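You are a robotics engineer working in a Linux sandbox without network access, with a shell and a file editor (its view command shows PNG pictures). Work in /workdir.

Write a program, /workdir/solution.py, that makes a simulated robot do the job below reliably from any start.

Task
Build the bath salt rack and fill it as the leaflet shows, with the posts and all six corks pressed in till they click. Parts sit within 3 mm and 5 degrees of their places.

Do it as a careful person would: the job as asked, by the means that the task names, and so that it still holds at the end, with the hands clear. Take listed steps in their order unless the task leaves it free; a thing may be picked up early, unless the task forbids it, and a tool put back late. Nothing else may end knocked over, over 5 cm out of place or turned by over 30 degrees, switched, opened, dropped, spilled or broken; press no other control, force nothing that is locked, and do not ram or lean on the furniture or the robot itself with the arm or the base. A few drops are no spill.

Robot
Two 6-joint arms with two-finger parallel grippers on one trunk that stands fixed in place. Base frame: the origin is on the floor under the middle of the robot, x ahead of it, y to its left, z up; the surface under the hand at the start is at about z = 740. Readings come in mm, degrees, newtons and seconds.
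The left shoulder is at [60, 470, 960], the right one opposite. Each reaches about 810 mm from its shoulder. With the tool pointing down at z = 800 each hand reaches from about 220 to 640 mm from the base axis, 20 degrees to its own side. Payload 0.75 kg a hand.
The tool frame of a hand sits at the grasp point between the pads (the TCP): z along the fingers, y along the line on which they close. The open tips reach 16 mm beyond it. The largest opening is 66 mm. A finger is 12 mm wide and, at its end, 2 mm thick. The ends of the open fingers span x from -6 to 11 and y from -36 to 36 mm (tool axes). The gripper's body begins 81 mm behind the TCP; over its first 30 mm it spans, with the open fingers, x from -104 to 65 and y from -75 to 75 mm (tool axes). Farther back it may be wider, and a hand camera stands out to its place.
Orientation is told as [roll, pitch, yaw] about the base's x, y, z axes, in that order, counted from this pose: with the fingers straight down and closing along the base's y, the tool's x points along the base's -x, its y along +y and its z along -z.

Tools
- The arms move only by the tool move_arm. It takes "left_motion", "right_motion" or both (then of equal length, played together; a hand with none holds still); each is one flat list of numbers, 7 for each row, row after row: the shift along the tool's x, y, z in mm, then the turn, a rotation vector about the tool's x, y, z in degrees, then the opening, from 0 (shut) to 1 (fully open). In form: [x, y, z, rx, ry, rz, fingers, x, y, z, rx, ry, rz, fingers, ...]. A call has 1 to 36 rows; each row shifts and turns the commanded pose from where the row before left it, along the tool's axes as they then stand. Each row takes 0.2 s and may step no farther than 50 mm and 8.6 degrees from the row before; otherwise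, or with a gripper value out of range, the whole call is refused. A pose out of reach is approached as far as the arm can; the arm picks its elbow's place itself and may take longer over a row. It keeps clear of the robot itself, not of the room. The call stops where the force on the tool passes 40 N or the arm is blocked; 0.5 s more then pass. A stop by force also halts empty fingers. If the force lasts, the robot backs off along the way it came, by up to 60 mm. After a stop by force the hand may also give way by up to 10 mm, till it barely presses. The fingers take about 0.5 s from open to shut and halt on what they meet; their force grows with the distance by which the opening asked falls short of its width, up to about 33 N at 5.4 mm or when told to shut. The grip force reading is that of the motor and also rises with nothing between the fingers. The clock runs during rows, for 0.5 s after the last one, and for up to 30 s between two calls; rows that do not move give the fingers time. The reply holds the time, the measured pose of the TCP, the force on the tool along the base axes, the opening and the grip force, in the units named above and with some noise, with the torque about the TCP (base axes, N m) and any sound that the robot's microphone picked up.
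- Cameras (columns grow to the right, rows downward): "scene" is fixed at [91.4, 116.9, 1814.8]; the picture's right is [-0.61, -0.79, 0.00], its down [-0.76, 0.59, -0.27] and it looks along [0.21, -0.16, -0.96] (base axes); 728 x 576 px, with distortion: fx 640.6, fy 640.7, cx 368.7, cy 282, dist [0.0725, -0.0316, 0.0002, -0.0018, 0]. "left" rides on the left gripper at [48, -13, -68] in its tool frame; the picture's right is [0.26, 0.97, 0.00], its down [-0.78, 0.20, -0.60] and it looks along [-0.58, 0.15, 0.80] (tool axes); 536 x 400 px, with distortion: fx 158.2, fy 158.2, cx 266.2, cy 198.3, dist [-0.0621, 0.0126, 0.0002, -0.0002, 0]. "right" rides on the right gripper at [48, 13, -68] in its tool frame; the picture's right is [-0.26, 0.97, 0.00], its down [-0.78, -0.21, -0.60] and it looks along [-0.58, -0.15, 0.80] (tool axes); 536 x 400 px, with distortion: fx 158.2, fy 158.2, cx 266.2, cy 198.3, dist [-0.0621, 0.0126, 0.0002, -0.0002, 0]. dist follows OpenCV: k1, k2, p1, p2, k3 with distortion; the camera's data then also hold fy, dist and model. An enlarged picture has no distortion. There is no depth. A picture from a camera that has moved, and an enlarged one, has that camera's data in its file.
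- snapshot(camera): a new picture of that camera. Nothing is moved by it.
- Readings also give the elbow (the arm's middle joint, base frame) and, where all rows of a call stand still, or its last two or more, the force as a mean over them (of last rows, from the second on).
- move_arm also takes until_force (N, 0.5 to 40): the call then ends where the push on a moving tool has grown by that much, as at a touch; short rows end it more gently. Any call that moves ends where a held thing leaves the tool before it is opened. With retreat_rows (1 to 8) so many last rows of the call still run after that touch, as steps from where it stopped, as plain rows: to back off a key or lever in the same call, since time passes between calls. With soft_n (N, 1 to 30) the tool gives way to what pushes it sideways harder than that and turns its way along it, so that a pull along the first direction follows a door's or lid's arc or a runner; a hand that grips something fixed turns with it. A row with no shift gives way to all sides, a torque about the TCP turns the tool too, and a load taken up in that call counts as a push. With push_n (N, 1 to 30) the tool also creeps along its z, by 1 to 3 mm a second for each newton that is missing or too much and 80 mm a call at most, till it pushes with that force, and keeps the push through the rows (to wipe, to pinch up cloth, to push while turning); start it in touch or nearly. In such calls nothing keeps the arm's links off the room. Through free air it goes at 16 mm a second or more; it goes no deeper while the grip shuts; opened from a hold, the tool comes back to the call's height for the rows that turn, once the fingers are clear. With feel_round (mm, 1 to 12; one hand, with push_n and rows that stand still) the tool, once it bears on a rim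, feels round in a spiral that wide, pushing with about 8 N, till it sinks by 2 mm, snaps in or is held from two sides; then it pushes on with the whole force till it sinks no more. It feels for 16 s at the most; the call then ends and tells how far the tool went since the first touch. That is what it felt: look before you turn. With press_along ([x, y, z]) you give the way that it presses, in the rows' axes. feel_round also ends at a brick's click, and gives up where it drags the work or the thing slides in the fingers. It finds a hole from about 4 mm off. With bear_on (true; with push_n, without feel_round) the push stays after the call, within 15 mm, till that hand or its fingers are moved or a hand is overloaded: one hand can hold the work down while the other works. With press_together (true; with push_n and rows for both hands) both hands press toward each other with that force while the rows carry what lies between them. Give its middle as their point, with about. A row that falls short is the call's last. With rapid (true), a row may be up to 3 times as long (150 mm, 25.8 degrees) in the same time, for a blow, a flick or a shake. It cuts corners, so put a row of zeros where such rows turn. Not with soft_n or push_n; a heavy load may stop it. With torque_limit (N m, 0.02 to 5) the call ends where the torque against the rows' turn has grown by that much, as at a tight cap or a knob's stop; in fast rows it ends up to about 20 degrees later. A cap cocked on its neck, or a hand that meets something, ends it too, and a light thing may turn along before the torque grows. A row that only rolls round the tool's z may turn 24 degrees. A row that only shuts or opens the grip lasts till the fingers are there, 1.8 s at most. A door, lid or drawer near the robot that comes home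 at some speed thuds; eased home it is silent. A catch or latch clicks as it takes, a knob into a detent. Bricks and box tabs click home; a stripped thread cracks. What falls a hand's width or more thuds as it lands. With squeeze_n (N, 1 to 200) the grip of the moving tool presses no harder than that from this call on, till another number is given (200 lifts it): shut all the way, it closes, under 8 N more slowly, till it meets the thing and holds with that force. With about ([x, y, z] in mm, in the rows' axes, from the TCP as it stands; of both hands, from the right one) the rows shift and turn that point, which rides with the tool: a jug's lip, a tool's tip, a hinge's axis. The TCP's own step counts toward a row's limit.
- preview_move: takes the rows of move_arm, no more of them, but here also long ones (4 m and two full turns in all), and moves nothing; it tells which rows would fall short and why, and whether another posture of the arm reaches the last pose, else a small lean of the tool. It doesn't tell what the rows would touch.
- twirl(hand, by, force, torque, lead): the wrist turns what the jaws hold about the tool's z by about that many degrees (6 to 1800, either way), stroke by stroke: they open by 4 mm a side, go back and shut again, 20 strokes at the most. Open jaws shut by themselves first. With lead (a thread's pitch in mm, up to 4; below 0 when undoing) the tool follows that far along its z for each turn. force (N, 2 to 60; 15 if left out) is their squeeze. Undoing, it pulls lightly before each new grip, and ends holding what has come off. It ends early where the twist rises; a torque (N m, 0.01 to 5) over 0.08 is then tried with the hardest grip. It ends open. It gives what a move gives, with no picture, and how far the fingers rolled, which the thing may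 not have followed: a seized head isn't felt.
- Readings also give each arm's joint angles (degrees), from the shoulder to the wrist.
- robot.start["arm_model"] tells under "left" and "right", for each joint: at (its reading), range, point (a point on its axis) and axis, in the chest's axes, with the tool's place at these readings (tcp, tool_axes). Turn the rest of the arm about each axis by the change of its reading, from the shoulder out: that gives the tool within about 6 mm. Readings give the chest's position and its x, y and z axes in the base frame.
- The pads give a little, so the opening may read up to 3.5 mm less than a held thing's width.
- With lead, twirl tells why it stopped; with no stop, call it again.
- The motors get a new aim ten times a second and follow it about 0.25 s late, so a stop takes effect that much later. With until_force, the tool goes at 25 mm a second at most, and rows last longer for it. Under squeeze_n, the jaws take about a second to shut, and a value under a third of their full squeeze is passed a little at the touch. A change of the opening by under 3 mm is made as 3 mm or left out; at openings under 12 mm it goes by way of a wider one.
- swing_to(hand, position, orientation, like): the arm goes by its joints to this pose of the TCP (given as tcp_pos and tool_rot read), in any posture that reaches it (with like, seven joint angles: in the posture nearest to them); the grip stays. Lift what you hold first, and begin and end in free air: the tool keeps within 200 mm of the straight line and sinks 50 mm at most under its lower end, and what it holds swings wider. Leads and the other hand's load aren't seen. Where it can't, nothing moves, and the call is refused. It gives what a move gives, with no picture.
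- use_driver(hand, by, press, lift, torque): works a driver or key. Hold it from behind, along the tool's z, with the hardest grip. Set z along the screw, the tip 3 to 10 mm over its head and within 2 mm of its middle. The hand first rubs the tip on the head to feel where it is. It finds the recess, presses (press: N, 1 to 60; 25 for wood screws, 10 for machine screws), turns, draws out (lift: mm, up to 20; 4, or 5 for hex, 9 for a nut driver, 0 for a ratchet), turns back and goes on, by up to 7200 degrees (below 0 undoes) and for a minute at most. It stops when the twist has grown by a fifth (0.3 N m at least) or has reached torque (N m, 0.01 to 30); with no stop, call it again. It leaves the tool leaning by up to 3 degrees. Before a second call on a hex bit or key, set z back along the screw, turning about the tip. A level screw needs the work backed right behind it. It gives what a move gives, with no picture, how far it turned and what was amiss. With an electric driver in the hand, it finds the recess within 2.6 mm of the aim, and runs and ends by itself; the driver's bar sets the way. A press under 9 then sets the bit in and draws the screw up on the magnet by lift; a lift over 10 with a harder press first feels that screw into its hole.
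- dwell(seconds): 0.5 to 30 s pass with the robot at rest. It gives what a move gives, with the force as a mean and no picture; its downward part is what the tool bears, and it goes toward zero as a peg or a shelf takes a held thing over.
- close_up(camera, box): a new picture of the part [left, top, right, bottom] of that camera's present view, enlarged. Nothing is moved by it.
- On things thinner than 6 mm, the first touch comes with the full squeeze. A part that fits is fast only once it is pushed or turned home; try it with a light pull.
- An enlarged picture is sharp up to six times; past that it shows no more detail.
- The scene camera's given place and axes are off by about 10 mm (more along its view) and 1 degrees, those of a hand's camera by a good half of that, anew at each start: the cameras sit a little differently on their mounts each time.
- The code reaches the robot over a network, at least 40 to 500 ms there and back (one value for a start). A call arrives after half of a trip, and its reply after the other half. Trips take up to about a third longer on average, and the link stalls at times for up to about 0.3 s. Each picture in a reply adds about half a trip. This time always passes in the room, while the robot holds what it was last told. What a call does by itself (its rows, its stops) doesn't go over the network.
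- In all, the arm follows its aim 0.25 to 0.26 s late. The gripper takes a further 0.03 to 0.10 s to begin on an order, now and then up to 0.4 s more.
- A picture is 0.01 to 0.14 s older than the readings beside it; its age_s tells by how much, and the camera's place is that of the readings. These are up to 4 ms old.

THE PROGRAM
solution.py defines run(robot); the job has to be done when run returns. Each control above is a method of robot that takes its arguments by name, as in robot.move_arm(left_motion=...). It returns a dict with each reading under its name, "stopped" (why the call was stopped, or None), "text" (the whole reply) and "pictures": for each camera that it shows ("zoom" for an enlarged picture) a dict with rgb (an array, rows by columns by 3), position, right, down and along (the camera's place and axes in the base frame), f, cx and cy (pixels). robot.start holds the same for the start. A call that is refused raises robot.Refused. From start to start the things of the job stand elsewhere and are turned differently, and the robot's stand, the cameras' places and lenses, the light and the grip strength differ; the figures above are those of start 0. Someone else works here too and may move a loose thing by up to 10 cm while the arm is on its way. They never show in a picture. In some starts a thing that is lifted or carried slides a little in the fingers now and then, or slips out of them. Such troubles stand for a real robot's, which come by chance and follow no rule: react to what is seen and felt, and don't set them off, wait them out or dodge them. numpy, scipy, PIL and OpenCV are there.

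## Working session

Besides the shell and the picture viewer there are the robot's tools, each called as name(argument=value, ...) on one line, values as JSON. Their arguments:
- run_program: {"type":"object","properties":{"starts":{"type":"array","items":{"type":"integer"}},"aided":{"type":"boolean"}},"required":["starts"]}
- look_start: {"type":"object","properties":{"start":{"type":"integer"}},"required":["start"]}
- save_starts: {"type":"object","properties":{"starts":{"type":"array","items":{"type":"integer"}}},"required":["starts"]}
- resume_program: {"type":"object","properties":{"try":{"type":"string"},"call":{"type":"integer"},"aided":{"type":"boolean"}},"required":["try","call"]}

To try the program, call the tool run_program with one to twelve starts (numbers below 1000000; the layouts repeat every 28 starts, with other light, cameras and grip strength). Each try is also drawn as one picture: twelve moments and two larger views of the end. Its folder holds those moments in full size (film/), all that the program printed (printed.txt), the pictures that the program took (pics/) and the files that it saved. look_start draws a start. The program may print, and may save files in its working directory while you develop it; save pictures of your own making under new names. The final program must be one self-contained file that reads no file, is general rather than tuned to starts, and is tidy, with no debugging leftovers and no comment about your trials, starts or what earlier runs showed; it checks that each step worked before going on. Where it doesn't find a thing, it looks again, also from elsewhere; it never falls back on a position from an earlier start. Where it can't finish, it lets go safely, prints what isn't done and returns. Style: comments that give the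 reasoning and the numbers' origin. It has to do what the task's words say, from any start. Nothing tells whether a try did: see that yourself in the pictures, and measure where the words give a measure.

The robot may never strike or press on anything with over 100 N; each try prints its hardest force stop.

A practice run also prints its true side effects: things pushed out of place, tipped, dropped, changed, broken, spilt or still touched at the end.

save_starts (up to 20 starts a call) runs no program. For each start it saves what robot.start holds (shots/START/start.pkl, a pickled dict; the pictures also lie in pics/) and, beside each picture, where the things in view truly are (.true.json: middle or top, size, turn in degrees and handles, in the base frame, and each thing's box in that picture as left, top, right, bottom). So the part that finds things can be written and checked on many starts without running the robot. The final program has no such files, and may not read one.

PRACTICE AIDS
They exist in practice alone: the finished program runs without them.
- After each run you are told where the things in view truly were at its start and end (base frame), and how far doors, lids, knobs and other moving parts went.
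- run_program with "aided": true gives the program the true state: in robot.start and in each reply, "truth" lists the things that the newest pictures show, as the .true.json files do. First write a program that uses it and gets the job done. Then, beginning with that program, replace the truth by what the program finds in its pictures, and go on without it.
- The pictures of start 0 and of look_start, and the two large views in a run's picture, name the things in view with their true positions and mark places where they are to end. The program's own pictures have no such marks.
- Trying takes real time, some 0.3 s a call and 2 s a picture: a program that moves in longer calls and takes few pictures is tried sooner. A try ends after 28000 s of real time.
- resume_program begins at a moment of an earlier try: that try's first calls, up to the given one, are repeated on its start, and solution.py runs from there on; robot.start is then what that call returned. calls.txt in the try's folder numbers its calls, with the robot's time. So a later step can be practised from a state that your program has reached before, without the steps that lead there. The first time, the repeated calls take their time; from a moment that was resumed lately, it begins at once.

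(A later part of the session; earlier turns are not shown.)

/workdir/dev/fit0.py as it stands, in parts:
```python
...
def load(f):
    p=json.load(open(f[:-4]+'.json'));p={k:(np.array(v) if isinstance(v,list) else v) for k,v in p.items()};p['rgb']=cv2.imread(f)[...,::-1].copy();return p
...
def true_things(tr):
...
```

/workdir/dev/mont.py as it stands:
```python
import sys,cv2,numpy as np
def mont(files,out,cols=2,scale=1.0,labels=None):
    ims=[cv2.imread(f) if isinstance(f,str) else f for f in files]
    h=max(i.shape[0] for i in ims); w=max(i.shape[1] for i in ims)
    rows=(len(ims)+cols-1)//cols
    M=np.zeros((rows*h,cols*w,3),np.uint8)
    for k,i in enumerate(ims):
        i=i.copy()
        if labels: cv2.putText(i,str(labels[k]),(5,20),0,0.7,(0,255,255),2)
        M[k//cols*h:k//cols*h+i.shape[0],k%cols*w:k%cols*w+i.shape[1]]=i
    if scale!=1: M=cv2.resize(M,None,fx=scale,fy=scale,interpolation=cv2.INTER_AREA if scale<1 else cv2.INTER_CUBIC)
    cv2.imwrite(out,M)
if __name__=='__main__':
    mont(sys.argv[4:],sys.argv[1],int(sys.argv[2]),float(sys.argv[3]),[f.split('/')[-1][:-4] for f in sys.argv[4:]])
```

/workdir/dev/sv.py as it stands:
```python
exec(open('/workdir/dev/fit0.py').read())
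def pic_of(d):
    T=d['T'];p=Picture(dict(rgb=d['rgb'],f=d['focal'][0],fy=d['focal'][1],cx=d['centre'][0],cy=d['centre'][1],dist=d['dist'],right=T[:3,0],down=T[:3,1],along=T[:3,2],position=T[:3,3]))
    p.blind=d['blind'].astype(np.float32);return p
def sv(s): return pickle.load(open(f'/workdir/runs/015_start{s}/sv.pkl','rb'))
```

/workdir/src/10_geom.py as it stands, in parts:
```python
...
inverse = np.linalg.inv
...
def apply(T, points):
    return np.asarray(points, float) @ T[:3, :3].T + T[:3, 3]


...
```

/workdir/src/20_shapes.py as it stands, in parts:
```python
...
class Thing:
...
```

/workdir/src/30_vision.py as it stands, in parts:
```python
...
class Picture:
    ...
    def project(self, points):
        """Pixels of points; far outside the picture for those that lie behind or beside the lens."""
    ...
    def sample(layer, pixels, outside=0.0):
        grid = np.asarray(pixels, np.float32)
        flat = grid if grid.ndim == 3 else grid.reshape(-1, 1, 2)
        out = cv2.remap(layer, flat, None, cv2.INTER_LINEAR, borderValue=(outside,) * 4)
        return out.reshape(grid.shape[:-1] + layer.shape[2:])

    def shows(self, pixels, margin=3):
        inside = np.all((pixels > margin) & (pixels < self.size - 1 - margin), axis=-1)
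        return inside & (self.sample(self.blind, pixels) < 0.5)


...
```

run_program(starts=[29,30,31,32,36,38,41,42,46,47,50,55], aided=true)

```text
start 29: the program ran to its end; ended at 66 s after 42 calls; force stops 0; side effects: none; picture: runs/023_start29/film.png
truly, at the start (base frame, mm): salt rack foot middle [421.0, -59.0, 750.0], turned -91.0 degrees; rack rail middle [437.0, -355.0, 764.0], turned -90.0 degrees; salt tube middle [400.0, 253.0, 802.0], turned -89.0 degrees; salt tube middle [311.0, 171.0, 802.0], turned -89.0 degrees; salt tube middle [308.0, 331.0, 802.0], turned -89.0 degrees; salt tube middle [401.0, 173.0, 802.0], turned -89.0 degrees; salt tube middle [310.0, 251.0, 802.0], turned -89.0 degrees; salt tube middle [398.0, 333.0, 802.0], turned -89.0 degrees; rack post middle [300.0, -445.0, 792.0], turned -90.0 degrees; rack post middle [360.0, -445.0, 792.0], turned -90.0 degrees; tube cork middle [257.0, -419.0, 752.0], turned 53.0 degrees; tube cork middle [255.0, -343.0, 752.0], turned -15.0 degrees; tube cork middle [300.0, -375.0, 762.0], turned -90.0 degrees; tube cork middle [256.0, -233.0, 752.0], turned 64.0 degrees; tube cork middle [335.0, -191.0, 752.0], turned 21.0 degrees; tube cork middle [360.0, -375.0, 762.0], turned -90.0 degrees
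truly, at the end (base frame, mm): salt rack foot middle [421.0, -59.0, 750.0], turned -91.0 degrees; rack rail middle [437.0, -355.0, 764.0], turned -90.0 degrees; salt tube middle [400.0, 253.0, 802.0], turned -89.0 degrees; salt tube middle [311.0, 171.0, 802.0], turned -89.0 degrees; salt tube middle [308.0, 331.0, 802.0], turned -89.0 degrees; salt tube middle [401.0, 173.0, 802.0], turned -89.0 degrees; salt tube middle [310.0, 251.0, 802.0], turned -89.0 degrees; salt tube middle [398.0, 333.0, 802.0], turned -89.0 degrees; rack post middle [300.0, -445.0, 792.0], turned -90.0 degrees; rack post middle [360.0, -445.0, 792.0], turned -90.0 degrees; tube cork middle [257.0, -419.0, 752.0], turned 53.0 degrees; tube cork middle [255.0, -343.0, 752.0], turned -15.0 degrees; tube cork middle [300.0, -375.0, 762.0], turned -90.0 degrees; tube cork middle [256.0, -233.0, 752.0], turned 64.0 degrees; tube cork middle [335.0, -191.0, 752.0], turned 21.0 degrees; tube cork middle [360.0, -375.0, 762.0], turned -90.0 degrees

start 30: the program ran to its end; ended at 72 s after 42 calls; force stops 0; side effects: none; picture: runs/023_start30/film.png
truly, at the start (base frame, mm): salt rack foot middle [366.0, -118.0, 750.0], turned -91.0 degrees; rack rail middle [437.0, -405.0, 764.0], turned -90.0 degrees; salt tube middle [399.0, 169.0, 802.0], turned -92.0 degrees; salt tube middle [306.0, 93.0, 802.0], turned -92.0 degrees; salt tube middle [312.0, 253.0, 802.0], turned -92.0 degrees; salt tube middle [396.0, 89.0, 802.0], turned -92.0 degrees; salt tube middle [309.0, 173.0, 802.0], turned -92.0 degrees; salt tube middle [402.0, 249.0, 802.0], turned -92.0 degrees; rack post middle [300.0, -495.0, 792.0], turned -90.0 degrees; rack post middle [360.0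, -495.0, 792.0], turned -90.0 degrees; tube cork middle [290.0, -255.0, 752.0], turned 39.0 degrees; tube cork middle [257.0, -342.0, 752.0], turned 125.0 degrees; tube cork middle [300.0, -425.0, 762.0], turned -90.0 degrees; tube cork middle [360.0, -305.0, 762.0], turned -90.0 degrees; tube cork middle [404.0, -355.0, 760.0], turned -92.0 degrees; tube cork middle [259.0, -471.0, 752.0], turned -40.0 degrees
truly, at the end (base frame, mm): salt rack foot middle [366.0, -118.0, 750.0], turned -91.0 degrees; rack rail middle [437.0, -405.0, 764.0], turned -90.0 degrees; salt tube middle [399.0, 169.0, 802.0], turned -92.0 degrees; salt tube middle [306.0, 93.0, 802.0], turned -92.0 degrees; salt tube middle [312.0, 253.0, 802.0], turned -92.0 degrees; salt tube middle [396.0, 89.0, 802.0], turned -92.0 degrees; salt tube middle [309.0, 173.0, 802.0], turned -92.0 degrees; salt tube middle [402.0, 249.0, 802.0], turned -92.0 degrees; rack post middle [300.0, -495.0, 792.0], turned -90.0 degrees; rack post middle [360.0, -495.0, 792.0], turned -90.0 degrees; tube cork middle [290.0, -255.0, 752.0], turned 39.0 degrees; tube cork middle [257.0, -342.0, 752.0], turned 125.0 degrees; tube cork middle [300.0, -425.0, 762.0], turned -90.0 degrees; tube cork middle [360.0, -305.0, 762.0], turned -90.0 degrees; tube cork middle [404.0, -355.0, 760.0], turned -92.0 degrees; tube cork middle [259.0, -471.0, 752.0], turned -40.0 degrees

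start 31: the program ran to its end; ended at 66 s after 42 calls; force stops 0; side effects: none; picture: runs/023_start31/film.png
truly, at the start (base frame, mm): salt rack foot middle [376.0, -10.0, 750.0], turned 89.0 degrees; rack rail middle [437.0, -305.0, 764.0], turned -90.0 degrees; salt tube middle [408.0, 277.0, 802.0], turned -87.0 degrees; salt tube middle [322.0, 192.0, 802.0], turned -87.0 degrees; salt tube middle [314.0, 352.0, 802.0], turned -87.0 degrees; salt tube middle [412.0, 197.0, 802.0], turned -87.0 degrees; salt tube middle [318.0, 272.0, 802.0], turned -87.0 degrees; salt tube middle [404.0, 357.0, 802.0], turned -87.0 degrees; rack post middle [300.0, -395.0, 792.0], turned -90.0 degrees; rack post middle [360.0, -395.0, 792.0], turned -90.0 degrees; tube cork middle [300.0, -205.0, 762.0], turned -90.0 degrees; tube cork middle [242.0, -327.0, 753.0], turned 88.0 degrees; tube cork middle [280.0, -145.0, 752.0], turned 37.0 degrees; tube cork middle [389.0, -253.0, 761.0], turned 1.0 degrees; tube cork middle [256.0, -232.0, 752.0], turned 66.0 degrees; tube cork middle [360.0, -325.0, 762.0], turned -90.0 degrees
truly, at the end (base frame, mm): salt rack foot middle [376.0, -10.0, 750.0], turned 89.0 degrees; rack rail middle [437.0, -305.0, 764.0], turned -90.0 degrees; salt tube middle [408.0, 277.0, 802.0], turned -87.0 degrees; salt tube middle [322.0, 192.0, 802.0], turned -87.0 degrees; salt tube middle [314.0, 352.0, 802.0], turned -87.0 degrees; salt tube middle [412.0, 197.0, 802.0], turned -87.0 degrees; salt tube middle [318.0, 272.0, 802.0], turned -87.0 degrees; salt tube middle [404.0, 357.0, 802.0], turned -87.0 degrees; rack post middle [300.0, -395.0, 792.0], turned -90.0 degrees; rack post middle [360.0, -395.0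, 792.0], turned -90.0 degrees; tube cork middle [300.0, -205.0, 762.0], turned -90.0 degrees; tube cork middle [242.0, -327.0, 753.0], turned 88.0 degrees; tube cork middle [280.0, -145.0, 752.0], turned 37.0 degrees; tube cork middle [389.0, -253.0, 761.0], turned 1.0 degrees; tube cork middle [256.0, -232.0, 752.0], turned 66.0 degrees; tube cork middle [360.0, -325.0, 762.0], turned -90.0 degrees

start 32: the program ran to its end; ended at 57 s after 42 calls; force stops 0; side effects: none; picture: runs/023_start32/film.png
truly, at the start (base frame, mm): salt rack foot middle [446.0, -1.0, 750.0], turned -83.0 degrees; rack rail middle [487.0, -305.0, 764.0], turned -90.0 degrees; salt tube middle [458.0, 298.0, 802.0], turned -91.0 degrees; salt tube middle [366.0, 220.0, 802.0], turned -91.0 degrees; salt tube middle [370.0, 380.0, 802.0], turned -91.0 degrees; salt tube middle [456.0, 218.0, 802.0], turned -91.0 degrees; salt tube middle [368.0, 300.0, 802.0], turned -91.0 degrees; salt tube middle [460.0, 378.0, 802.0], turned -91.0 degrees; rack post middle [350.0, -395.0, 792.0], turned -90.0 degrees; rack post middle [410.0, -395.0, 792.0], turned -90.0 degrees; tube cork middle [306.0, -201.0, 752.0], turned 3.0 degrees; tube cork middle [357.0, -143.0, 753.0], turned 179.0 degrees; tube cork middle [350.0, -325.0, 762.0], turned -90.0 degrees; tube cork middle [410.0, -205.0, 762.0], turned -90.0 degrees; tube cork middle [304.0, -311.0, 752.0], turned -29.0 degrees; tube cork middle [410.0, -325.0, 762.0], turned -90.0 degrees
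truly, at the end (base frame, mm): salt rack foot middle [446.0, -1.0, 750.0], turned -83.0 degrees; rack rail middle [487.0, -305.0, 764.0], turned -90.0 degrees; salt tube middle [458.0, 298.0, 802.0], turned -91.0 degrees; salt tube middle [366.0, 220.0, 802.0], turned -91.0 degrees; salt tube middle [370.0, 380.0, 802.0], turned -91.0 degrees; salt tube middle [456.0, 218.0, 802.0], turned -91.0 degrees; salt tube middle [368.0, 300.0, 802.0], turned -91.0 degrees; salt tube middle [460.0, 378.0, 802.0], turned -91.0 degrees; rack post middle [350.0, -395.0, 792.0], turned -90.0 degrees; rack post middle [410.0, -395.0, 792.0], turned -90.0 degrees; tube cork middle [306.0, -201.0, 752.0], turned 3.0 degrees; tube cork middle [357.0, -143.0, 753.0], turned 179.0 degrees; tube cork middle [350.0, -325.0, 762.0], turned -90.0 degrees; tube cork middle [410.0, -205.0, 762.0], turned -90.0 degrees; tube cork middle [304.0, -311.0, 752.0], turned -29.0 degrees; tube cork middle [410.0, -325.0, 762.0], turned -90.0 degrees

start 36: the program ran to its end; ended at 50 s after 42 calls; force stops 0; side effects: none; picture: runs/023_start36/film.png
truly, at the start (base frame, mm): salt rack foot middle [549.0, -40.0, 750.0], turned -88.0 degrees; rack rail middle [587.0, -355.0, 764.0], turned -90.0 degrees; salt tube middle [558.0, 246.0, 802.0], turned -89.0 degrees; salt tube middle [470.0, 164.0, 802.0], turned -89.0 degrees; salt tube middle [466.0, 324.0, 802.0], turned -89.0 degrees; salt tube middle [560.0, 166.0, 802.0], turned -89.0 degrees; salt tube middle [468.0, 244.0, 802.0], turned -89.0 degrees; salt tube middle [556.0, 326.0, 802.0], turned -89.0 degrees; rack post middle [450.0, -445.0, 792.0], turned -90.0 degrees; rack post middle [510.0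, -445.0, 792.0], turned -90.0 degrees; tube cork middle [409.0, -284.0, 752.0], turned -55.0 degrees; tube cork middle [407.0, -438.0, 752.0], turned -107.0 degrees; tube cork middle [414.0, -191.0, 752.0], turned -112.0 degrees; tube cork middle [510.0, -255.0, 762.0], turned -90.0 degrees; tube cork middle [636.0, -330.0, 752.0], turned 175.0 degrees; tube cork middle [554.0, -405.0, 760.0], turned 90.0 degrees
truly, at the end (base frame, mm): salt rack foot middle [549.0, -40.0, 750.0], turned -88.0 degrees; rack rail middle [587.0, -355.0, 764.0], turned -90.0 degrees; salt tube middle [558.0, 246.0, 802.0], turned -89.0 degrees; salt tube middle [470.0, 164.0, 802.0], turned -89.0 degrees; salt tube middle [466.0, 324.0, 802.0], turned -89.0 degrees; salt tube middle [560.0, 166.0, 802.0], turned -89.0 degrees; salt tube middle [468.0, 244.0, 802.0], turned -89.0 degrees; salt tube middle [556.0, 326.0, 802.0], turned -89.0 degrees; rack post middle [450.0, -445.0, 792.0], turned -90.0 degrees; rack post middle [510.0, -445.0, 792.0], turned -90.0 degrees; tube cork middle [409.0, -284.0, 752.0], turned -55.0 degrees; tube cork middle [407.0, -438.0, 752.0], turned -107.0 degrees; tube cork middle [414.0, -191.0, 752.0], turned -112.0 degrees; tube cork middle [510.0, -255.0, 762.0], turned -90.0 degrees; tube cork middle [636.0, -330.0, 752.0], turned 175.0 degrees; tube cork middle [554.0, -405.0, 760.0], turned 90.0 degrees

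start 38: the program ran to its end; ended at 52 s after 42 calls; force stops 0; side effects: none; picture: runs/023_start38/film.png
truly, at the start (base frame, mm): salt rack foot middle [496.0, -62.0, 750.0], turned -91.0 degrees; rack rail middle [537.0, -355.0, 764.0], turned -90.0 degrees; salt tube middle [491.0, 217.0, 802.0], turned -90.0 degrees; salt tube middle [401.0, 138.0, 802.0], turned -90.0 degrees; salt tube middle [402.0, 298.0, 802.0], turned -90.0 degrees; salt tube middle [491.0, 137.0, 802.0], turned -90.0 degrees; salt tube middle [401.0, 218.0, 802.0], turned -90.0 degrees; salt tube middle [492.0, 297.0, 802.0], turned -90.0 degrees; rack post middle [400.0, -445.0, 792.0], turned -90.0 degrees; rack post middle [460.0, -445.0, 792.0], turned -90.0 degrees; tube cork middle [360.0, -190.0, 753.0], turned 5.0 degrees; tube cork middle [356.0, -355.0, 752.0], turned -165.0 degrees; tube cork middle [429.0, -359.0, 761.0], turned -96.0 degrees; tube cork middle [586.0, -318.0, 752.0], turned 82.0 degrees; tube cork middle [410.0, -208.0, 752.0], turned 76.0 degrees; tube cork middle [489.0, -360.0, 761.0], turned -89.0 degrees
truly, at the end (base frame, mm): salt rack foot middle [496.0, -62.0, 750.0], turned -91.0 degrees; rack rail middle [537.0, -355.0, 764.0], turned -90.0 degrees; salt tube middle [491.0, 217.0, 802.0], turned -90.0 degrees; salt tube middle [401.0, 138.0, 802.0], turned -90.0 degrees; salt tube middle [402.0, 298.0, 802.0], turned -90.0 degrees; salt tube middle [491.0, 137.0, 802.0], turned -90.0 degrees; salt tube middle [401.0, 218.0, 802.0], turned -90.0 degrees; salt tube middle [492.0, 297.0, 802.0], turned -90.0 degrees; rack post middle [400.0, -445.0, 792.0], turned -90.0 degrees; rack post middle [460.0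, -445.0, 792.0], turned -90.0 degrees; tube cork middle [360.0, -190.0, 753.0], turned 5.0 degrees; tube cork middle [356.0, -355.0, 752.0], turned -165.0 degrees; tube cork middle [429.0, -359.0, 761.0], turned -96.0 degrees; tube cork middle [586.0, -318.0, 752.0], turned 82.0 degrees; tube cork middle [410.0, -208.0, 752.0], turned 76.0 degrees; tube cork middle [489.0, -360.0, 761.0], turned -89.0 degrees

start 41: the program ran to its end; ended at 60 s after 42 calls; force stops 0; side effects: none; picture: runs/023_start41/film.png
truly, at the start (base frame, mm): salt rack foot middle [379.0, -47.0, 750.0], turned -71.0 degrees; rack rail middle [437.0, -355.0, 764.0], turned -90.0 degrees; salt tube middle [415.0, 235.0, 802.0], turned -90.0 degrees; salt tube middle [325.0, 155.0, 802.0], turned -90.0 degrees; salt tube middle [325.0, 315.0, 802.0], turned -90.0 degrees; salt tube middle [415.0, 155.0, 802.0], turned -90.0 degrees; salt tube middle [325.0, 235.0, 802.0], turned -90.0 degrees; salt tube middle [415.0, 315.0, 802.0], turned -90.0 degrees; rack post middle [300.0, -445.0, 792.0], turned -90.0 degrees; rack post middle [360.0, -445.0, 792.0], turned -90.0 degrees; tube cork middle [257.0, -348.0, 752.0], turned 175.0 degrees; tube cork middle [260.0, -246.0, 752.0], turned -92.0 degrees; tube cork middle [246.0, -435.0, 753.0], turned 150.0 degrees; tube cork middle [368.0, -175.0, 752.0], turned 44.0 degrees; tube cork middle [360.0, -315.0, 762.0], turned -90.0 degrees; tube cork middle [360.0, -375.0, 762.0], turned -90.0 degrees
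truly, at the end (base frame, mm): salt rack foot middle [379.0, -47.0, 750.0], turned -71.0 degrees; rack rail middle [437.0, -355.0, 764.0], turned -90.0 degrees; salt tube middle [415.0, 235.0, 802.0], turned -90.0 degrees; salt tube middle [325.0, 155.0, 802.0], turned -90.0 degrees; salt tube middle [325.0, 315.0, 802.0], turned -90.0 degrees; salt tube middle [415.0, 155.0, 802.0], turned -90.0 degrees; salt tube middle [325.0, 235.0, 802.0], turned -90.0 degrees; salt tube middle [415.0, 315.0, 802.0], turned -90.0 degrees; rack post middle [300.0, -445.0, 792.0], turned -90.0 degrees; rack post middle [360.0, -445.0, 792.0], turned -90.0 degrees; tube cork middle [257.0, -348.0, 752.0], turned 175.0 degrees; tube cork middle [260.0, -246.0, 752.0], turned -92.0 degrees; tube cork middle [246.0, -435.0, 753.0], turned 150.0 degrees; tube cork middle [368.0, -175.0, 752.0], turned 44.0 degrees; tube cork middle [360.0, -315.0, 762.0], turned -90.0 degrees; tube cork middle [360.0, -375.0, 762.0], turned -90.0 degrees

start 42: the program ran to its end; ended at 51 s after 42 calls; force stops 0; side effects: none; picture: runs/023_start42/film.png
truly, at the start (base frame, mm): salt rack foot middle [401.0, -52.0, 750.0], turned 135.0 degrees; rack rail middle [487.0, -355.0, 764.0], turned -90.0 degrees; salt tube middle [451.0, 237.0, 802.0], turned -89.0 degrees; salt tube middle [362.0, 156.0, 802.0], turned -89.0 degrees; salt tube middle [360.0, 316.0, 802.0], turned -89.0 degrees; salt tube middle [452.0, 157.0, 802.0], turned -89.0 degrees; salt tube middle [361.0, 236.0, 802.0], turned -89.0 degrees; salt tube middle [450.0, 317.0, 802.0], turned -89.0 degrees; rack post middle [350.0, -445.0, 792.0], turned -90.0 degrees; rack post middle [410.0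, -445.0, 792.0], turned -90.0 degrees; tube cork middle [358.0, -194.0, 753.0], turned 0.0 degrees; tube cork middle [350.0, -315.0, 762.0], turned -90.0 degrees; tube cork middle [307.0, -378.0, 752.0], turned -145.0 degrees; tube cork middle [410.0, -255.0, 762.0], turned -90.0 degrees; tube cork middle [410.0, -315.0, 762.0], turned -90.0 degrees; tube cork middle [410.0, -375.0, 762.0], turned -90.0 degrees
truly, at the end (base frame, mm): salt rack foot middle [401.0, -52.0, 750.0], turned 135.0 degrees; rack rail middle [487.0, -355.0, 764.0], turned -90.0 degrees; salt tube middle [451.0, 237.0, 802.0], turned -89.0 degrees; salt tube middle [362.0, 156.0, 802.0], turned -89.0 degrees; salt tube middle [360.0, 316.0, 802.0], turned -89.0 degrees; salt tube middle [452.0, 157.0, 802.0], turned -89.0 degrees; salt tube middle [361.0, 236.0, 802.0], turned -89.0 degrees; salt tube middle [450.0, 317.0, 802.0], turned -89.0 degrees; rack post middle [350.0, -445.0, 792.0], turned -90.0 degrees; rack post middle [410.0, -445.0, 792.0], turned -90.0 degrees; tube cork middle [358.0, -194.0, 753.0], turned 0.0 degrees; tube cork middle [350.0, -315.0, 762.0], turned -90.0 degrees; tube cork middle [307.0, -378.0, 752.0], turned -145.0 degrees; tube cork middle [410.0, -255.0, 762.0], turned -90.0 degrees; tube cork middle [410.0, -315.0, 762.0], turned -90.0 degrees; tube cork middle [410.0, -375.0, 762.0], turned -90.0 degrees

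start 46: the program ran to its end; ended at 52 s after 42 calls; force stops 0; side effects: none; picture: runs/023_start46/film.png
truly, at the start (base frame, mm): salt rack foot middle [503.0, 36.0, 750.0], turned -91.0 degrees; rack rail middle [537.0, -255.0, 764.0], turned -90.0 degrees; salt tube middle [503.0, 325.0, 802.0], turned -92.0 degrees; salt tube middle [410.0, 248.0, 802.0], turned -92.0 degrees; salt tube middle [417.0, 408.0, 802.0], turned -92.0 degrees; salt tube middle [500.0, 245.0, 802.0], turned -92.0 degrees; salt tube middle [413.0, 328.0, 802.0], turned -92.0 degrees; salt tube middle [507.0, 405.0, 802.0], turned -92.0 degrees; rack post middle [400.0, -345.0, 792.0], turned -90.0 degrees; rack post middle [460.0, -345.0, 792.0], turned -90.0 degrees; tube cork middle [400.0, -155.0, 762.0], turned -90.0 degrees; tube cork middle [360.0, -110.0, 752.0], turned 34.0 degrees; tube cork middle [344.0, -244.0, 753.0], turned -108.0 degrees; tube cork middle [460.0, -155.0, 762.0], turned -90.0 degrees; tube cork middle [417.0, -110.0, 752.0], turned -55.0 degrees; tube cork middle [460.0, -275.0, 762.0], turned -90.0 degrees
truly, at the end (base frame, mm): salt rack foot middle [503.0, 36.0, 750.0], turned -91.0 degrees; rack rail middle [537.0, -255.0, 764.0], turned -90.0 degrees; salt tube middle [503.0, 325.0, 802.0], turned -92.0 degrees; salt tube middle [410.0, 248.0, 802.0], turned -92.0 degrees; salt tube middle [417.0, 408.0, 802.0], turned -92.0 degrees; salt tube middle [500.0, 245.0, 802.0], turned -92.0 degrees; salt tube middle [413.0, 328.0, 802.0], turned -92.0 degrees; salt tube middle [507.0, 405.0, 802.0], turned -92.0 degrees; rack post middle [400.0, -345.0, 792.0], turned -90.0 degrees; rack post middle [460.0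, -345.0, 792.0], turned -90.0 degrees; tube cork middle [400.0, -155.0, 762.0], turned -90.0 degrees; tube cork middle [360.0, -110.0, 752.0], turned 34.0 degrees; tube cork middle [344.0, -244.0, 753.0], turned -108.0 degrees; tube cork middle [460.0, -155.0, 762.0], turned -90.0 degrees; tube cork middle [417.0, -110.0, 752.0], turned -55.0 degrees; tube cork middle [460.0, -275.0, 762.0], turned -90.0 degrees

start 47: the program ran to its end; ended at 72 s after 42 calls; force stops 0; side effects: none; picture: runs/023_start47/film.png
truly, at the start (base frame, mm): salt rack foot middle [471.0, -65.0, 750.0], turned -92.0 degrees; rack rail middle [487.0, -355.0, 764.0], turned -90.0 degrees; salt tube middle [447.0, 223.0, 802.0], turned -88.0 degrees; salt tube middle [359.0, 140.0, 802.0], turned -88.0 degrees; salt tube middle [355.0, 300.0, 802.0], turned -88.0 degrees; salt tube middle [449.0, 143.0, 802.0], turned -88.0 degrees; salt tube middle [357.0, 220.0, 802.0], turned -88.0 degrees; rack post middle [350.0, -445.0, 792.0], turned -90.0 degrees; rack post middle [410.0, -445.0, 792.0], turned -90.0 degrees; tube cork middle [292.0, -251.0, 753.0], turned -93.0 degrees; tube cork middle [308.0, -373.0, 752.0], turned -68.0 degrees; tube cork middle [315.0, -187.0, 752.0], turned 111.0 degrees; tube cork middle [410.0, -255.0, 762.0], turned -90.0 degrees; tube cork middle [410.0, -315.0, 762.0], turned -90.0 degrees; tube cork middle [310.0, -423.0, 752.0], turned 172.0 degrees; salt tube board middle [402.0, 222.0, 757.0], turned -88.0 degrees
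truly, at the end (base frame, mm): salt rack foot middle [471.0, -65.0, 750.0], turned -92.0 degrees; rack rail middle [487.0, -355.0, 764.0], turned -90.0 degrees; salt tube middle [447.0, 223.0, 802.0], turned -88.0 degrees; salt tube middle [359.0, 140.0, 802.0], turned -88.0 degrees; salt tube middle [355.0, 300.0, 802.0], turned -88.0 degrees; salt tube middle [449.0, 143.0, 802.0], turned -88.0 degrees; salt tube middle [357.0, 220.0, 802.0], turned -88.0 degrees; salt tube middle [445.0, 303.0, 802.0], turned -88.0 degrees; rack post middle [350.0, -445.0, 792.0], turned -90.0 degrees; rack post middle [410.0, -445.0, 792.0], turned -90.0 degrees; tube cork middle [292.0, -251.0, 753.0], turned -93.0 degrees; tube cork middle [308.0, -373.0, 752.0], turned -68.0 degrees; tube cork middle [315.0, -187.0, 752.0], turned 111.0 degrees; tube cork middle [410.0, -255.0, 762.0], turned -90.0 degrees; tube cork middle [410.0, -315.0, 762.0], turned -90.0 degrees; tube cork middle [310.0, -423.0, 752.0], turned 172.0 degrees

start 50: the program ran to its end; ended at 60 s after 42 calls; force stops 0; side effects: none; picture: runs/023_start50/film.png
truly, at the start (base frame, mm): salt rack foot middle [492.0, -68.0, 750.0], turned -88.0 degrees; rack rail middle [537.0, -355.0, 764.0], turned -90.0 degrees; salt tube middle [504.0, 236.0, 802.0], turned -91.0 degrees; salt tube middle [413.0, 158.0, 802.0], turned -91.0 degrees; salt tube middle [416.0, 318.0, 802.0], turned -91.0 degrees; salt tube middle [503.0, 156.0, 802.0], turned -91.0 degrees; salt tube middle [414.0, 238.0, 802.0], turned -91.0 degrees; salt tube middle [506.0, 316.0, 802.0], turned -91.0 degrees; rack post middle [400.0, -445.0, 792.0], turned -90.0 degrees; rack post middle [460.0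, -445.0, 792.0], turned -90.0 degrees; tube cork middle [407.0, -173.0, 752.0], turned -120.0 degrees; tube cork middle [400.0, -315.0, 762.0], turned -90.0 degrees; tube cork middle [460.0, -255.0, 762.0], turned 42.0 degrees; tube cork middle [354.0, -318.0, 752.0], turned -100.0 degrees; tube cork middle [460.0, -315.0, 762.0], turned -90.0 degrees; tube cork middle [357.0, -414.0, 752.0], turned 71.0 degrees
truly, at the end (base frame, mm): salt rack foot middle [492.0, -68.0, 750.0], turned -88.0 degrees; rack rail middle [537.0, -355.0, 764.0], turned -90.0 degrees; salt tube middle [504.0, 236.0, 802.0], turned -91.0 degrees; salt tube middle [413.0, 158.0, 802.0], turned -91.0 degrees; salt tube middle [416.0, 318.0, 802.0], turned -91.0 degrees; salt tube middle [503.0, 156.0, 802.0], turned -91.0 degrees; salt tube middle [414.0, 238.0, 802.0], turned -91.0 degrees; salt tube middle [506.0, 316.0, 802.0], turned -91.0 degrees; rack post middle [400.0, -445.0, 792.0], turned -90.0 degrees; rack post middle [460.0, -445.0, 792.0], turned -90.0 degrees; tube cork middle [407.0, -173.0, 752.0], turned -120.0 degrees; tube cork middle [400.0, -315.0, 762.0], turned -90.0 degrees; tube cork middle [460.0, -255.0, 762.0], turned 42.0 degrees; tube cork middle [354.0, -318.0, 752.0], turned -100.0 degrees; tube cork middle [460.0, -315.0, 762.0], turned -90.0 degrees; tube cork middle [357.0, -414.0, 752.0], turned 71.0 degrees

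start 55: the program ran to its end; ended at 56 s after 42 calls; force stops 0; side effects: none; picture: runs/023_start55/film.png
truly, at the start (base frame, mm): salt rack foot middle [475.0, -23.0, 750.0], turned -86.0 degrees; rack rail middle [537.0, -305.0, 764.0], turned -90.0 degrees; salt tube middle [501.0, 270.0, 802.0], turned -93.0 degrees; salt tube middle [407.0, 195.0, 802.0], turned -93.0 degrees; salt tube middle [416.0, 355.0, 802.0], turned -93.0 degrees; salt tube middle [497.0, 190.0, 802.0], turned -93.0 degrees; salt tube middle [411.0, 275.0, 802.0], turned -93.0 degrees; salt tube middle [506.0, 350.0, 802.0], turned -93.0 degrees; rack post middle [400.0, -395.0, 792.0], turned -90.0 degrees; rack post middle [460.0, -395.0, 792.0], turned -90.0 degrees; tube cork middle [342.0, -223.0, 753.0], turned 93.0 degrees; tube cork middle [400.0, -265.0, 762.0], turned -90.0 degrees; tube cork middle [354.0, -279.0, 752.0], turned -48.0 degrees; tube cork middle [383.0, -159.0, 752.0], turned -178.0 degrees; tube cork middle [358.0, -346.0, 752.0], turned -74.0 degrees; tube cork middle [460.0, -325.0, 762.0], turned -90.0 degrees
truly, at the end (base frame, mm): salt rack foot middle [475.0, -23.0, 750.0], turned -86.0 degrees; rack rail middle [537.0, -305.0, 764.0], turned -90.0 degrees; salt tube middle [501.0, 270.0, 802.0], turned -93.0 degrees; salt tube middle [407.0, 195.0, 802.0], turned -93.0 degrees; salt tube middle [416.0, 355.0, 802.0], turned -93.0 degrees; salt tube middle [497.0, 190.0, 802.0], turned -93.0 degrees; salt tube middle [411.0, 275.0, 802.0], turned -93.0 degrees; salt tube middle [506.0, 350.0, 802.0], turned -93.0 degrees; rack post middle [400.0, -395.0, 792.0], turned -90.0 degrees; rack post middle [460.0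, -395.0, 792.0], turned -90.0 degrees; tube cork middle [342.0, -223.0, 753.0], turned 93.0 degrees; tube cork middle [400.0, -265.0, 762.0], turned -90.0 degrees; tube cork middle [354.0, -279.0, 752.0], turned -48.0 degrees; tube cork middle [383.0, -159.0, 752.0], turned -178.0 degrees; tube cork middle [358.0, -346.0, 752.0], turned -74.0 degrees; tube cork middle [460.0, -325.0, 762.0], turned -90.0 degrees
```

```bash
cd /workdir; for s in 29 30 31 32 36 38 41 42 46 47 50 55; do echo -n "$s: "; grep -hE "spot|locate" runs/023_start$s/log.txt | awk '{ if ($2=="spot") printf "S%s ", ($3=="foot"?$4:$5); else printf "%s ", ($4=="foot"?$5:$6)}'; grep -h -E "label" runs/023_start$s/log.txt| tr '\n' ' '; grep -h FOOT runs/023_start$s/log.txt | cut -c1-210; done; python3 dev/mont.py /tmp/m.png 6 0.45 runs/023_start*/leaflet.png
```

```text
29: S0.79543126 0.67 0.83 0.8 S0.83861774 0.84 0.92 S0.8804894 0.86 1.0 0.91 0.89 [22] label [-0.3 74.2] [40] FOOT [420.3 -66.3 740. ] -1.97 [([421.0, -59.0, 750.0], -1.0)] edge (np.float64(229.99999999999994), np.float64(1.6653345369377348e-16)) [ 366.3 -361.4  740. ] [[437.0, -355.0, 764.0]]
30: S0.69069576 0.69 0.82 0.76 S0.8224668 0.77 0.87 S0.8727272 0.96 1.0 0.87 0.89 [22] label [ 1.8 76. ] [40] FOOT [ 367.8 -122.3  740. ] -1.75 [([366.0, -118.0, 750.0], -1.0)] edge (np.float64(234.00000000000009), np.float64(1.6653345369377348e-16)) [ 369.4 -410.2  740. ] [[437.0, -405.0, 764.0]]
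31: S0.8185541 0.7 0.84 0.86 S0.77680886 0.78 0.9 S0.88296175 0.96 1.0 0.89 0.89 [22] label [74.9  4.9] [40] FOOT [371.4  -3.  740. ] -179.8 [([376.0, -10.0, 750.0], 179.0)] edge (np.float64(219.6599999999999), np.float64(0.045000000000000207)) [ 370.2 -297.9  740. ] [[437.0, -305.0, 764.0]]
32: S0.8296554 0.71 0.83 0.82 S0.8000643 0.83 0.9 S0.8895011 0.91 0.97 0.89 0.89 [22] label [-2.7 71. ] [40] FOOT [445.3  -3.1 740. ] 7.07 [([446.0, -1.0, 750.0], 7.0)] edge (np.float64(289.99999999999994), np.float64(1.6653345369377348e-16)) [ 418.  -307.3  740. ] [[487.0, -305.0, 764.0]]
36: S0.85705286 0.71 0.83 0.82 S0.5560165 0.75 0.91 S0.72812325 0.9 0.97 0.89 0.88 [22] label [10.4 79.2] [40] FOOT [542.3 -30.3 740. ] 3.53 [([549.0, -40.0, 750.0], 2.0)] edge (np.float64(377.99999999999994), np.float64(1.6653345369377348e-16)) [ 518.6 -345.9  740. ] [[587.0, -355.0, 764.0]]
38: S0.6164549 0.71 0.8 0.79 S0.560122 0.87 0.93 S0.77114075 0.91 0.99 0.93 0.92 [22] label [-1.  73.6] [40] FOOT [490.7 -51.4 740. ] 0.16 [([496.0, -62.0, 750.0], -1.0)] edge (np.float64(336.40999999999997), np.float64(-0.05499999999999988)) [ 470.  -345.1  740. ] [[537.0, -355.0, 764.0]]
41: S0.7611287 0.7 0.83 0.82 S0.8505871 0.81 0.91 S0.84138006 0.87 1.0 0.9 0.88 [22] label [ 4.1 79.8] [40] FOOT [382.2 -54.1 740. ] 18.06 [([379.0, -47.0, 750.0], 19.0)] edge None [ 369.2 -362.3  740. ] [[437.0, -355.0, 764.0]]
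42: S0.7989744 0.66 0.76 0.78 S0.86541545 0.78 0.87 S0.84606606 0.95 0.97 0.88 0.86 [22] label [73.3  4.1] [40] FOOT [405.2 -55.8 740. ] -135.62 [([401.0, -52.0, 750.0], 225.0)] edge (np.float64(278.3599999999999), np.float64(0.01500000000000018)) [ 422.8 -358.5  740. ] [[487.0, -355.0, 764.0]]
46: S0.8526113 0.75 0.85 0.82 S0.7240097 0.83 0.9 S0.802042 0.92 0.97 0.89 0.89 [22] label [ 4.8 66.8] [40] FOOT [502.5  35.9 740. ] -1.3 [([503.0, 36.0, 750.0], -1.0)] edge (np.float64(337.84), np.float64(-0.02999999999999986)) [ 469.  -255.9  740. ] [[537.0, -255.0, 764.0]]
47: S0.8471802 0.7 0.82 0.81 S0.7474918 0.72 0.89 S0.7060744 0.87 1.0 0.84 0.86 [22] label [ 7.2 80.2] [40] FOOT [470.2 -62.9 740. ] -1.75 [([471.0, -65.0, 750.0], -2.0)] edge (np.float64(289.00999999999993), np.float64(-0.014999999999999847)) [ 421.8 -353.4  740. ] [[487.0, -355.0, 764.0]]
50: S0.8782068 0.77 0.84 0.78 S0.77598083 0.76 0.88 S0.7462118 0.94 1.0 0.85 0.87 [22] label [ 5.1 77.5] [40] FOOT [501.3 -75.4 740. ] 1.17 [([492.0, -68.0, 750.0], 2.0)] edge (np.float64(333.4), np.float64(-0.014999999999999847)) [ 476.  -362.4  740. ] [[537.0, -355.0, 764.0]]
55: S0.6885246 0.7 0.84 0.85 S0.7698988 0.82 0.91 S0.7694619 0.92 1.0 0.9 0.89 [22] label [ 6.9 81.5] [40] FOOT [490.4 -34.7 740. ] 2.69 [([475.0, -23.0, 750.0], 4.0)] edge (np.float64(329.99999999999994), np.float64(1.6653345369377348e-16)) [ 479.9 -317.2  740. ] [[537.0, -305.0, 764.0]]
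```

View /tmp/m.png

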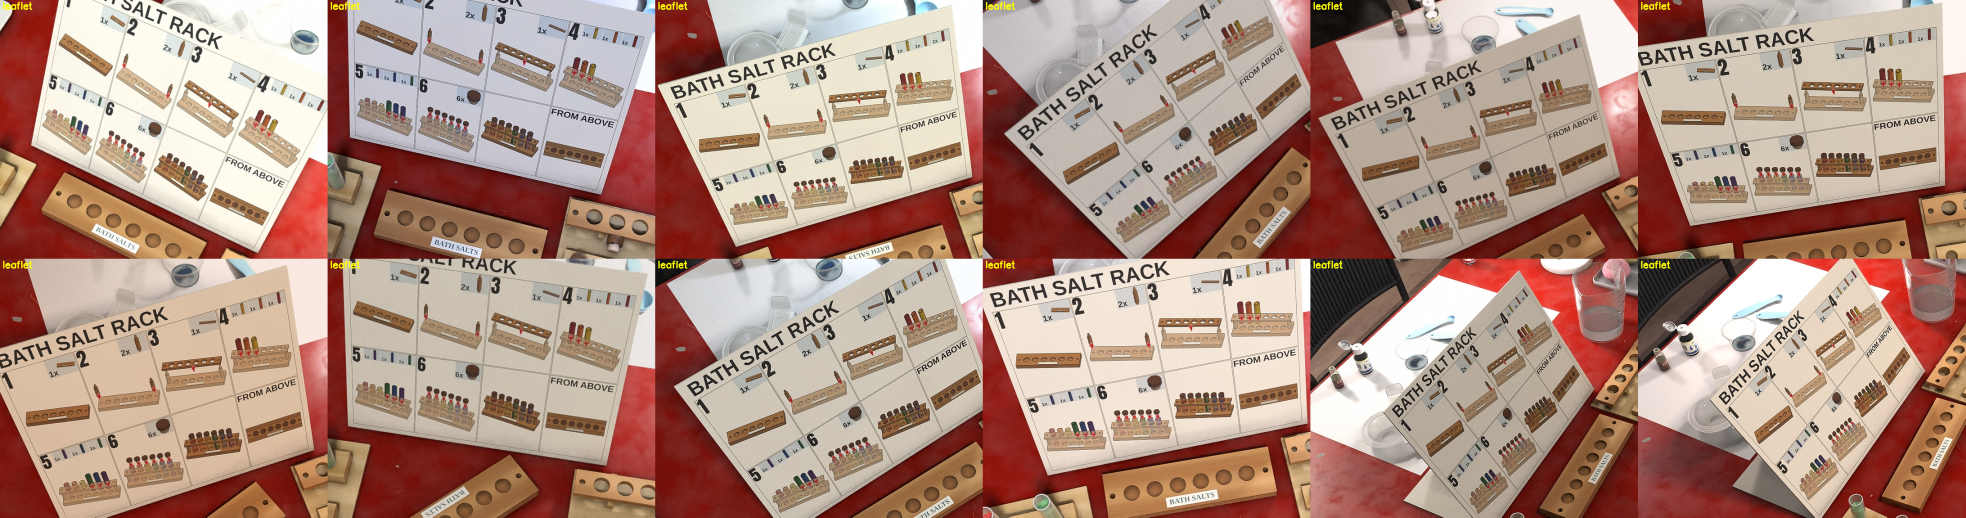

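```bash
cd /workdir
cat >> dev/sv.py <<'E'
def sv2(s): return pickle.load(open(f'/workdir/runs/023_start{s}/sv.pkl','rb'))
SS=(29,30,31,32,36,38,41,42,46,47,50,55)
def things_of(l):
    T=[Thing(k,M) for k,M,_ in l]
    for t,(_,_,on) in zip(T,l): t.on=on and [u for u in T if u.kind==on][0]
    return T
E
cat > dev/t8.py <<'E'
exec(open('/workdir/dev/sv.py').read())
ims=[];lab=[]
for s in SS:
    d=sv2(s);ck=[t for t in d['truth'] if 'cork' in t['name']]
    for i,t in enumerate(ck):
        if t['tilt']>0 or i==0 and s<33:
            for k in ('corks0','corks1'):
                ims.append(d[k][0][1+i]['rgb'][50:350,118:418,::-1]);lab.append(f"{s} T{t['tilt']} y{t['yaw']:.0f}")
print(len(ims))
mont(ims,'/tmp/m.png',10,0.64,lab)
E
python3 dev/t8.py
```

```text
40
```

View /tmp/m.png

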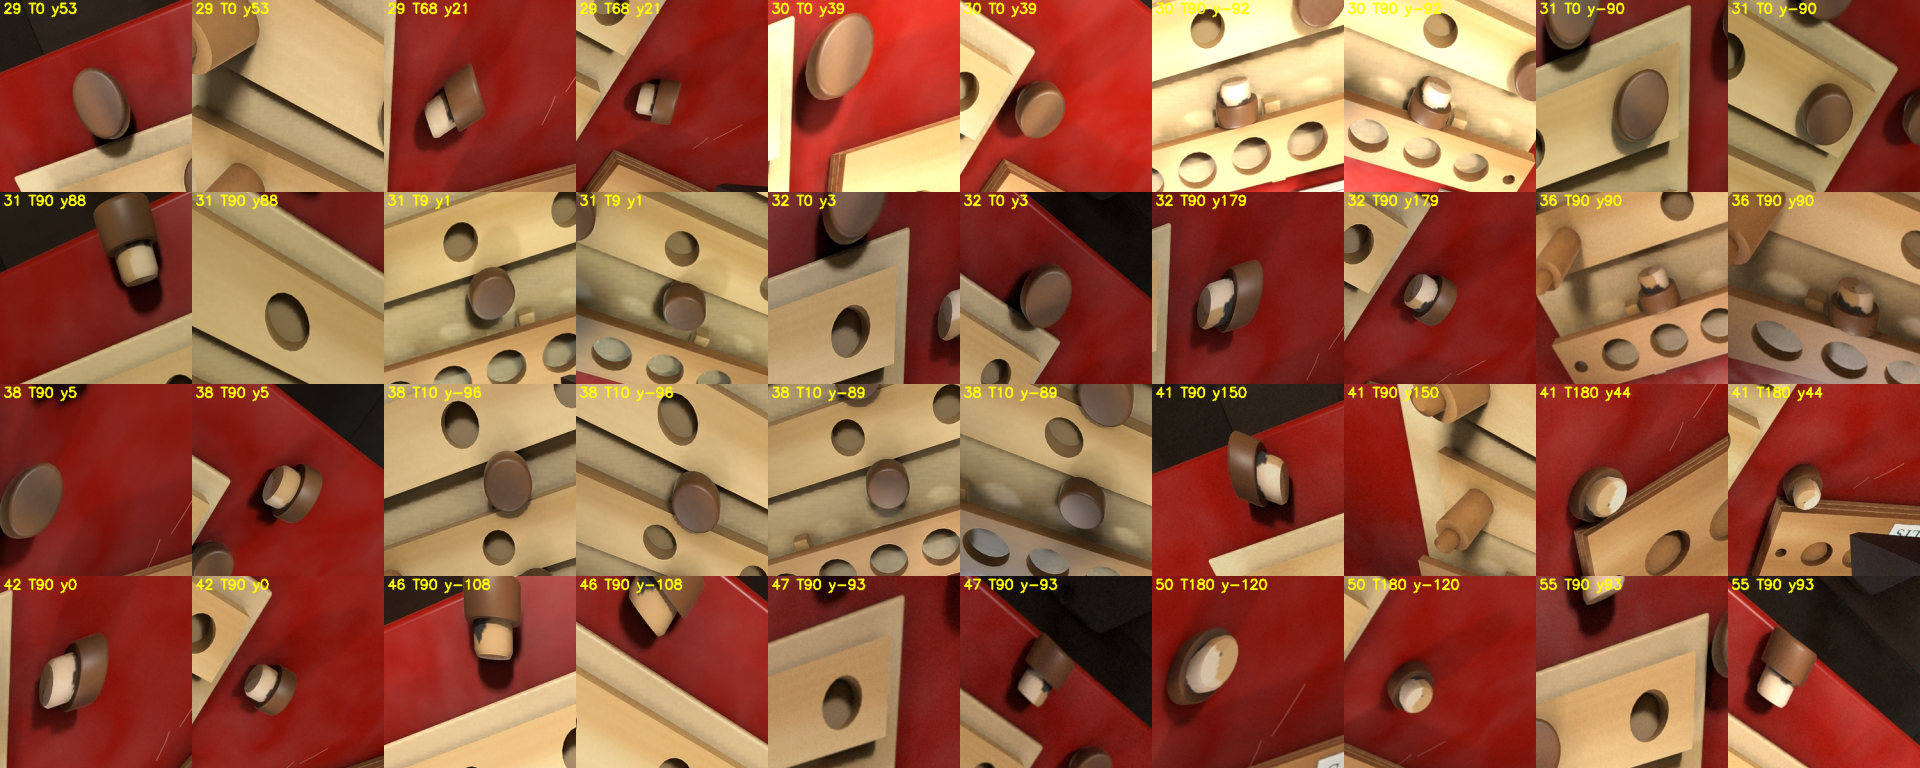

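```bash
cd /workdir; cat > dev/t9.py <<'E'
exec(open('/workdir/dev/sv.py').read())
ims=[]
for s in SS:
    d=sv2(s);TT=true_things(d['truth']);tcb=[t for t in TT if t.kind=='cork board'][0]
    ps,l=d['corks0'];W=things_of(l);cb=[t for t in W if t.kind=='cork board'][0];G=cb.T@inverse(tcb.T)
    p=pic_of(ps[0]);F=np.dstack([p.tint,np.log(p.smooth.mean(2)+12)])
    def st(pts):
        px=p.project(pts);v=p.sample(F,px)[p.shows(px)];return v
    b=st(apply(cb.T,[(x+dx,y,21) for x in(-70,-10) for dx in(-14,14) for y in range(-60,120,3)]));b0=np.median(b,0)
    gr=st(apply(cb.T,[(x,y,7) for x in(-40,-95,25) for y in range(-60,120,3)]))
    h=np.concatenate([st(apply(G@t.T,[(x,y,24) for x in range(-7,8,2) for y in range(-7,8,2)])) for t in TT if t.kind=='cork'])
    rail=[t for t in W if t.kind=='rail'][0];r=st(apply(rail.T,[(x,y,10) for x in(-17,17) for y in range(-120,120,3)]))
    tb=st(apply(cb.T,[(x,y,0) for x in(-135,-130) for y in range(-120,120,3)]))
    f=lambda v:np.round(np.median(v-b0,0)*100).astype(int).tolist()+['+-']+np.round((np.percentile(v,84,0)-np.percentile(v,16,0))*50).astype(int).tolist()
    print(s,np.round(b0,2),'head',*f(h),'| groove',*f(gr),'| rail',*f(r),'| table',*f(tb))
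    ims.append(ps[0]['rgb'][...,::-1])
mont(ims,'/tmp/m.png',4,0.85,SS)
E
python3 dev/t9.py
```

```text
29 [0.19 0.33 5.23] head 8 -12 -53 +- 4 5 10 | groove -6 -7 -4 +- 1 2 6 | rail 5 2 -6 +- 3 4 9 | table 89 -21 -78 +- 31 9 20
30 [0.13 0.34 5.4 ] head 15 -7 -51 +- 3 3 13 | groove 1 -6 -6 +- 2 2 6 | rail 9 -1 -6 +- 7 5 8 | table 100 -19 -73 +- 31 8 20
31 [0.17 0.39 5.14] head 7 -13 -54 +- 4 6 13 | groove -6 -7 -4 +- 1 2 7 | rail 3 -3 -7 +- 3 5 9 | table 69 -15 -86 +- 36 13 20
32 [0.18 0.31 5.07] head 7 -13 -56 +- 4 5 11 | groove -5 -6 -5 +- 1 2 6 | rail 5 1 -5 +- 3 4 10 | table 89 -22 -75 +- 33 9 19
36 [0.23 0.37 5.24] head 10 -11 -53 +- 5 6 17 | groove -3 -6 -11 +- 1 3 6 | rail 4 -3 -5 +- 4 5 11 | table 94 -21 -75 +- 30 10 19
38 [0.17 0.35 5.1 ] head 7 -16 -47 +- 3 4 14 | groove -5 -8 -9 +- 1 2 11 | rail 6 -1 -9 +- 3 5 9 | table 95 -23 -77 +- 33 9 18
41 [0.17 0.35 5.37] head 13 -9 -50 +- 4 4 14 | groove -3 -6 -2 +- 1 2 5 | rail 6 -1 -6 +- 6 6 8 | table 76 -20 -70 +- 33 10 21
42 [0.21 0.34 5.17] head 9 -9 -54 +- 3 3 9 | groove -6 -6 -6 +- 1 2 8 | rail 4 0 -4 +- 3 4 11 | table 92 -20 -82 +- 32 9 18
46 [0.19 0.34 5.29] head 12 -8 -55 +- 2 3 9 | groove -5 -6 -2 +- 1 2 6 | rail 3 -3 -4 +- 5 5 9 | table 95 -14 -76 +- 35 11 17
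47 [0.24 0.35 5.03] head 9 -11 -58 +- 2 3 9 | groove -6 -7 -6 +- 1 2 7 | rail 4 -2 -7 +- 3 5 10 | table 93 -22 -81 +- 30 9 20
50 [0.19 0.33 5.1 ] head 14 -6 -50 +- 2 4 7 | groove 0 -3 -18 +- 2 3 5 | rail 3 -5 0 +- 8 6 13 | table 106 -17 -79 +- 27 9 18
55 [0.23 0.37 5.2 ] head 8 -14 -54 +- 4 5 11 | groove -5 -7 -6 +- 1 2 5 | rail 5 0 -6 +- 3 4 10 | table 85 -22 -80 +- 36 9 17
```

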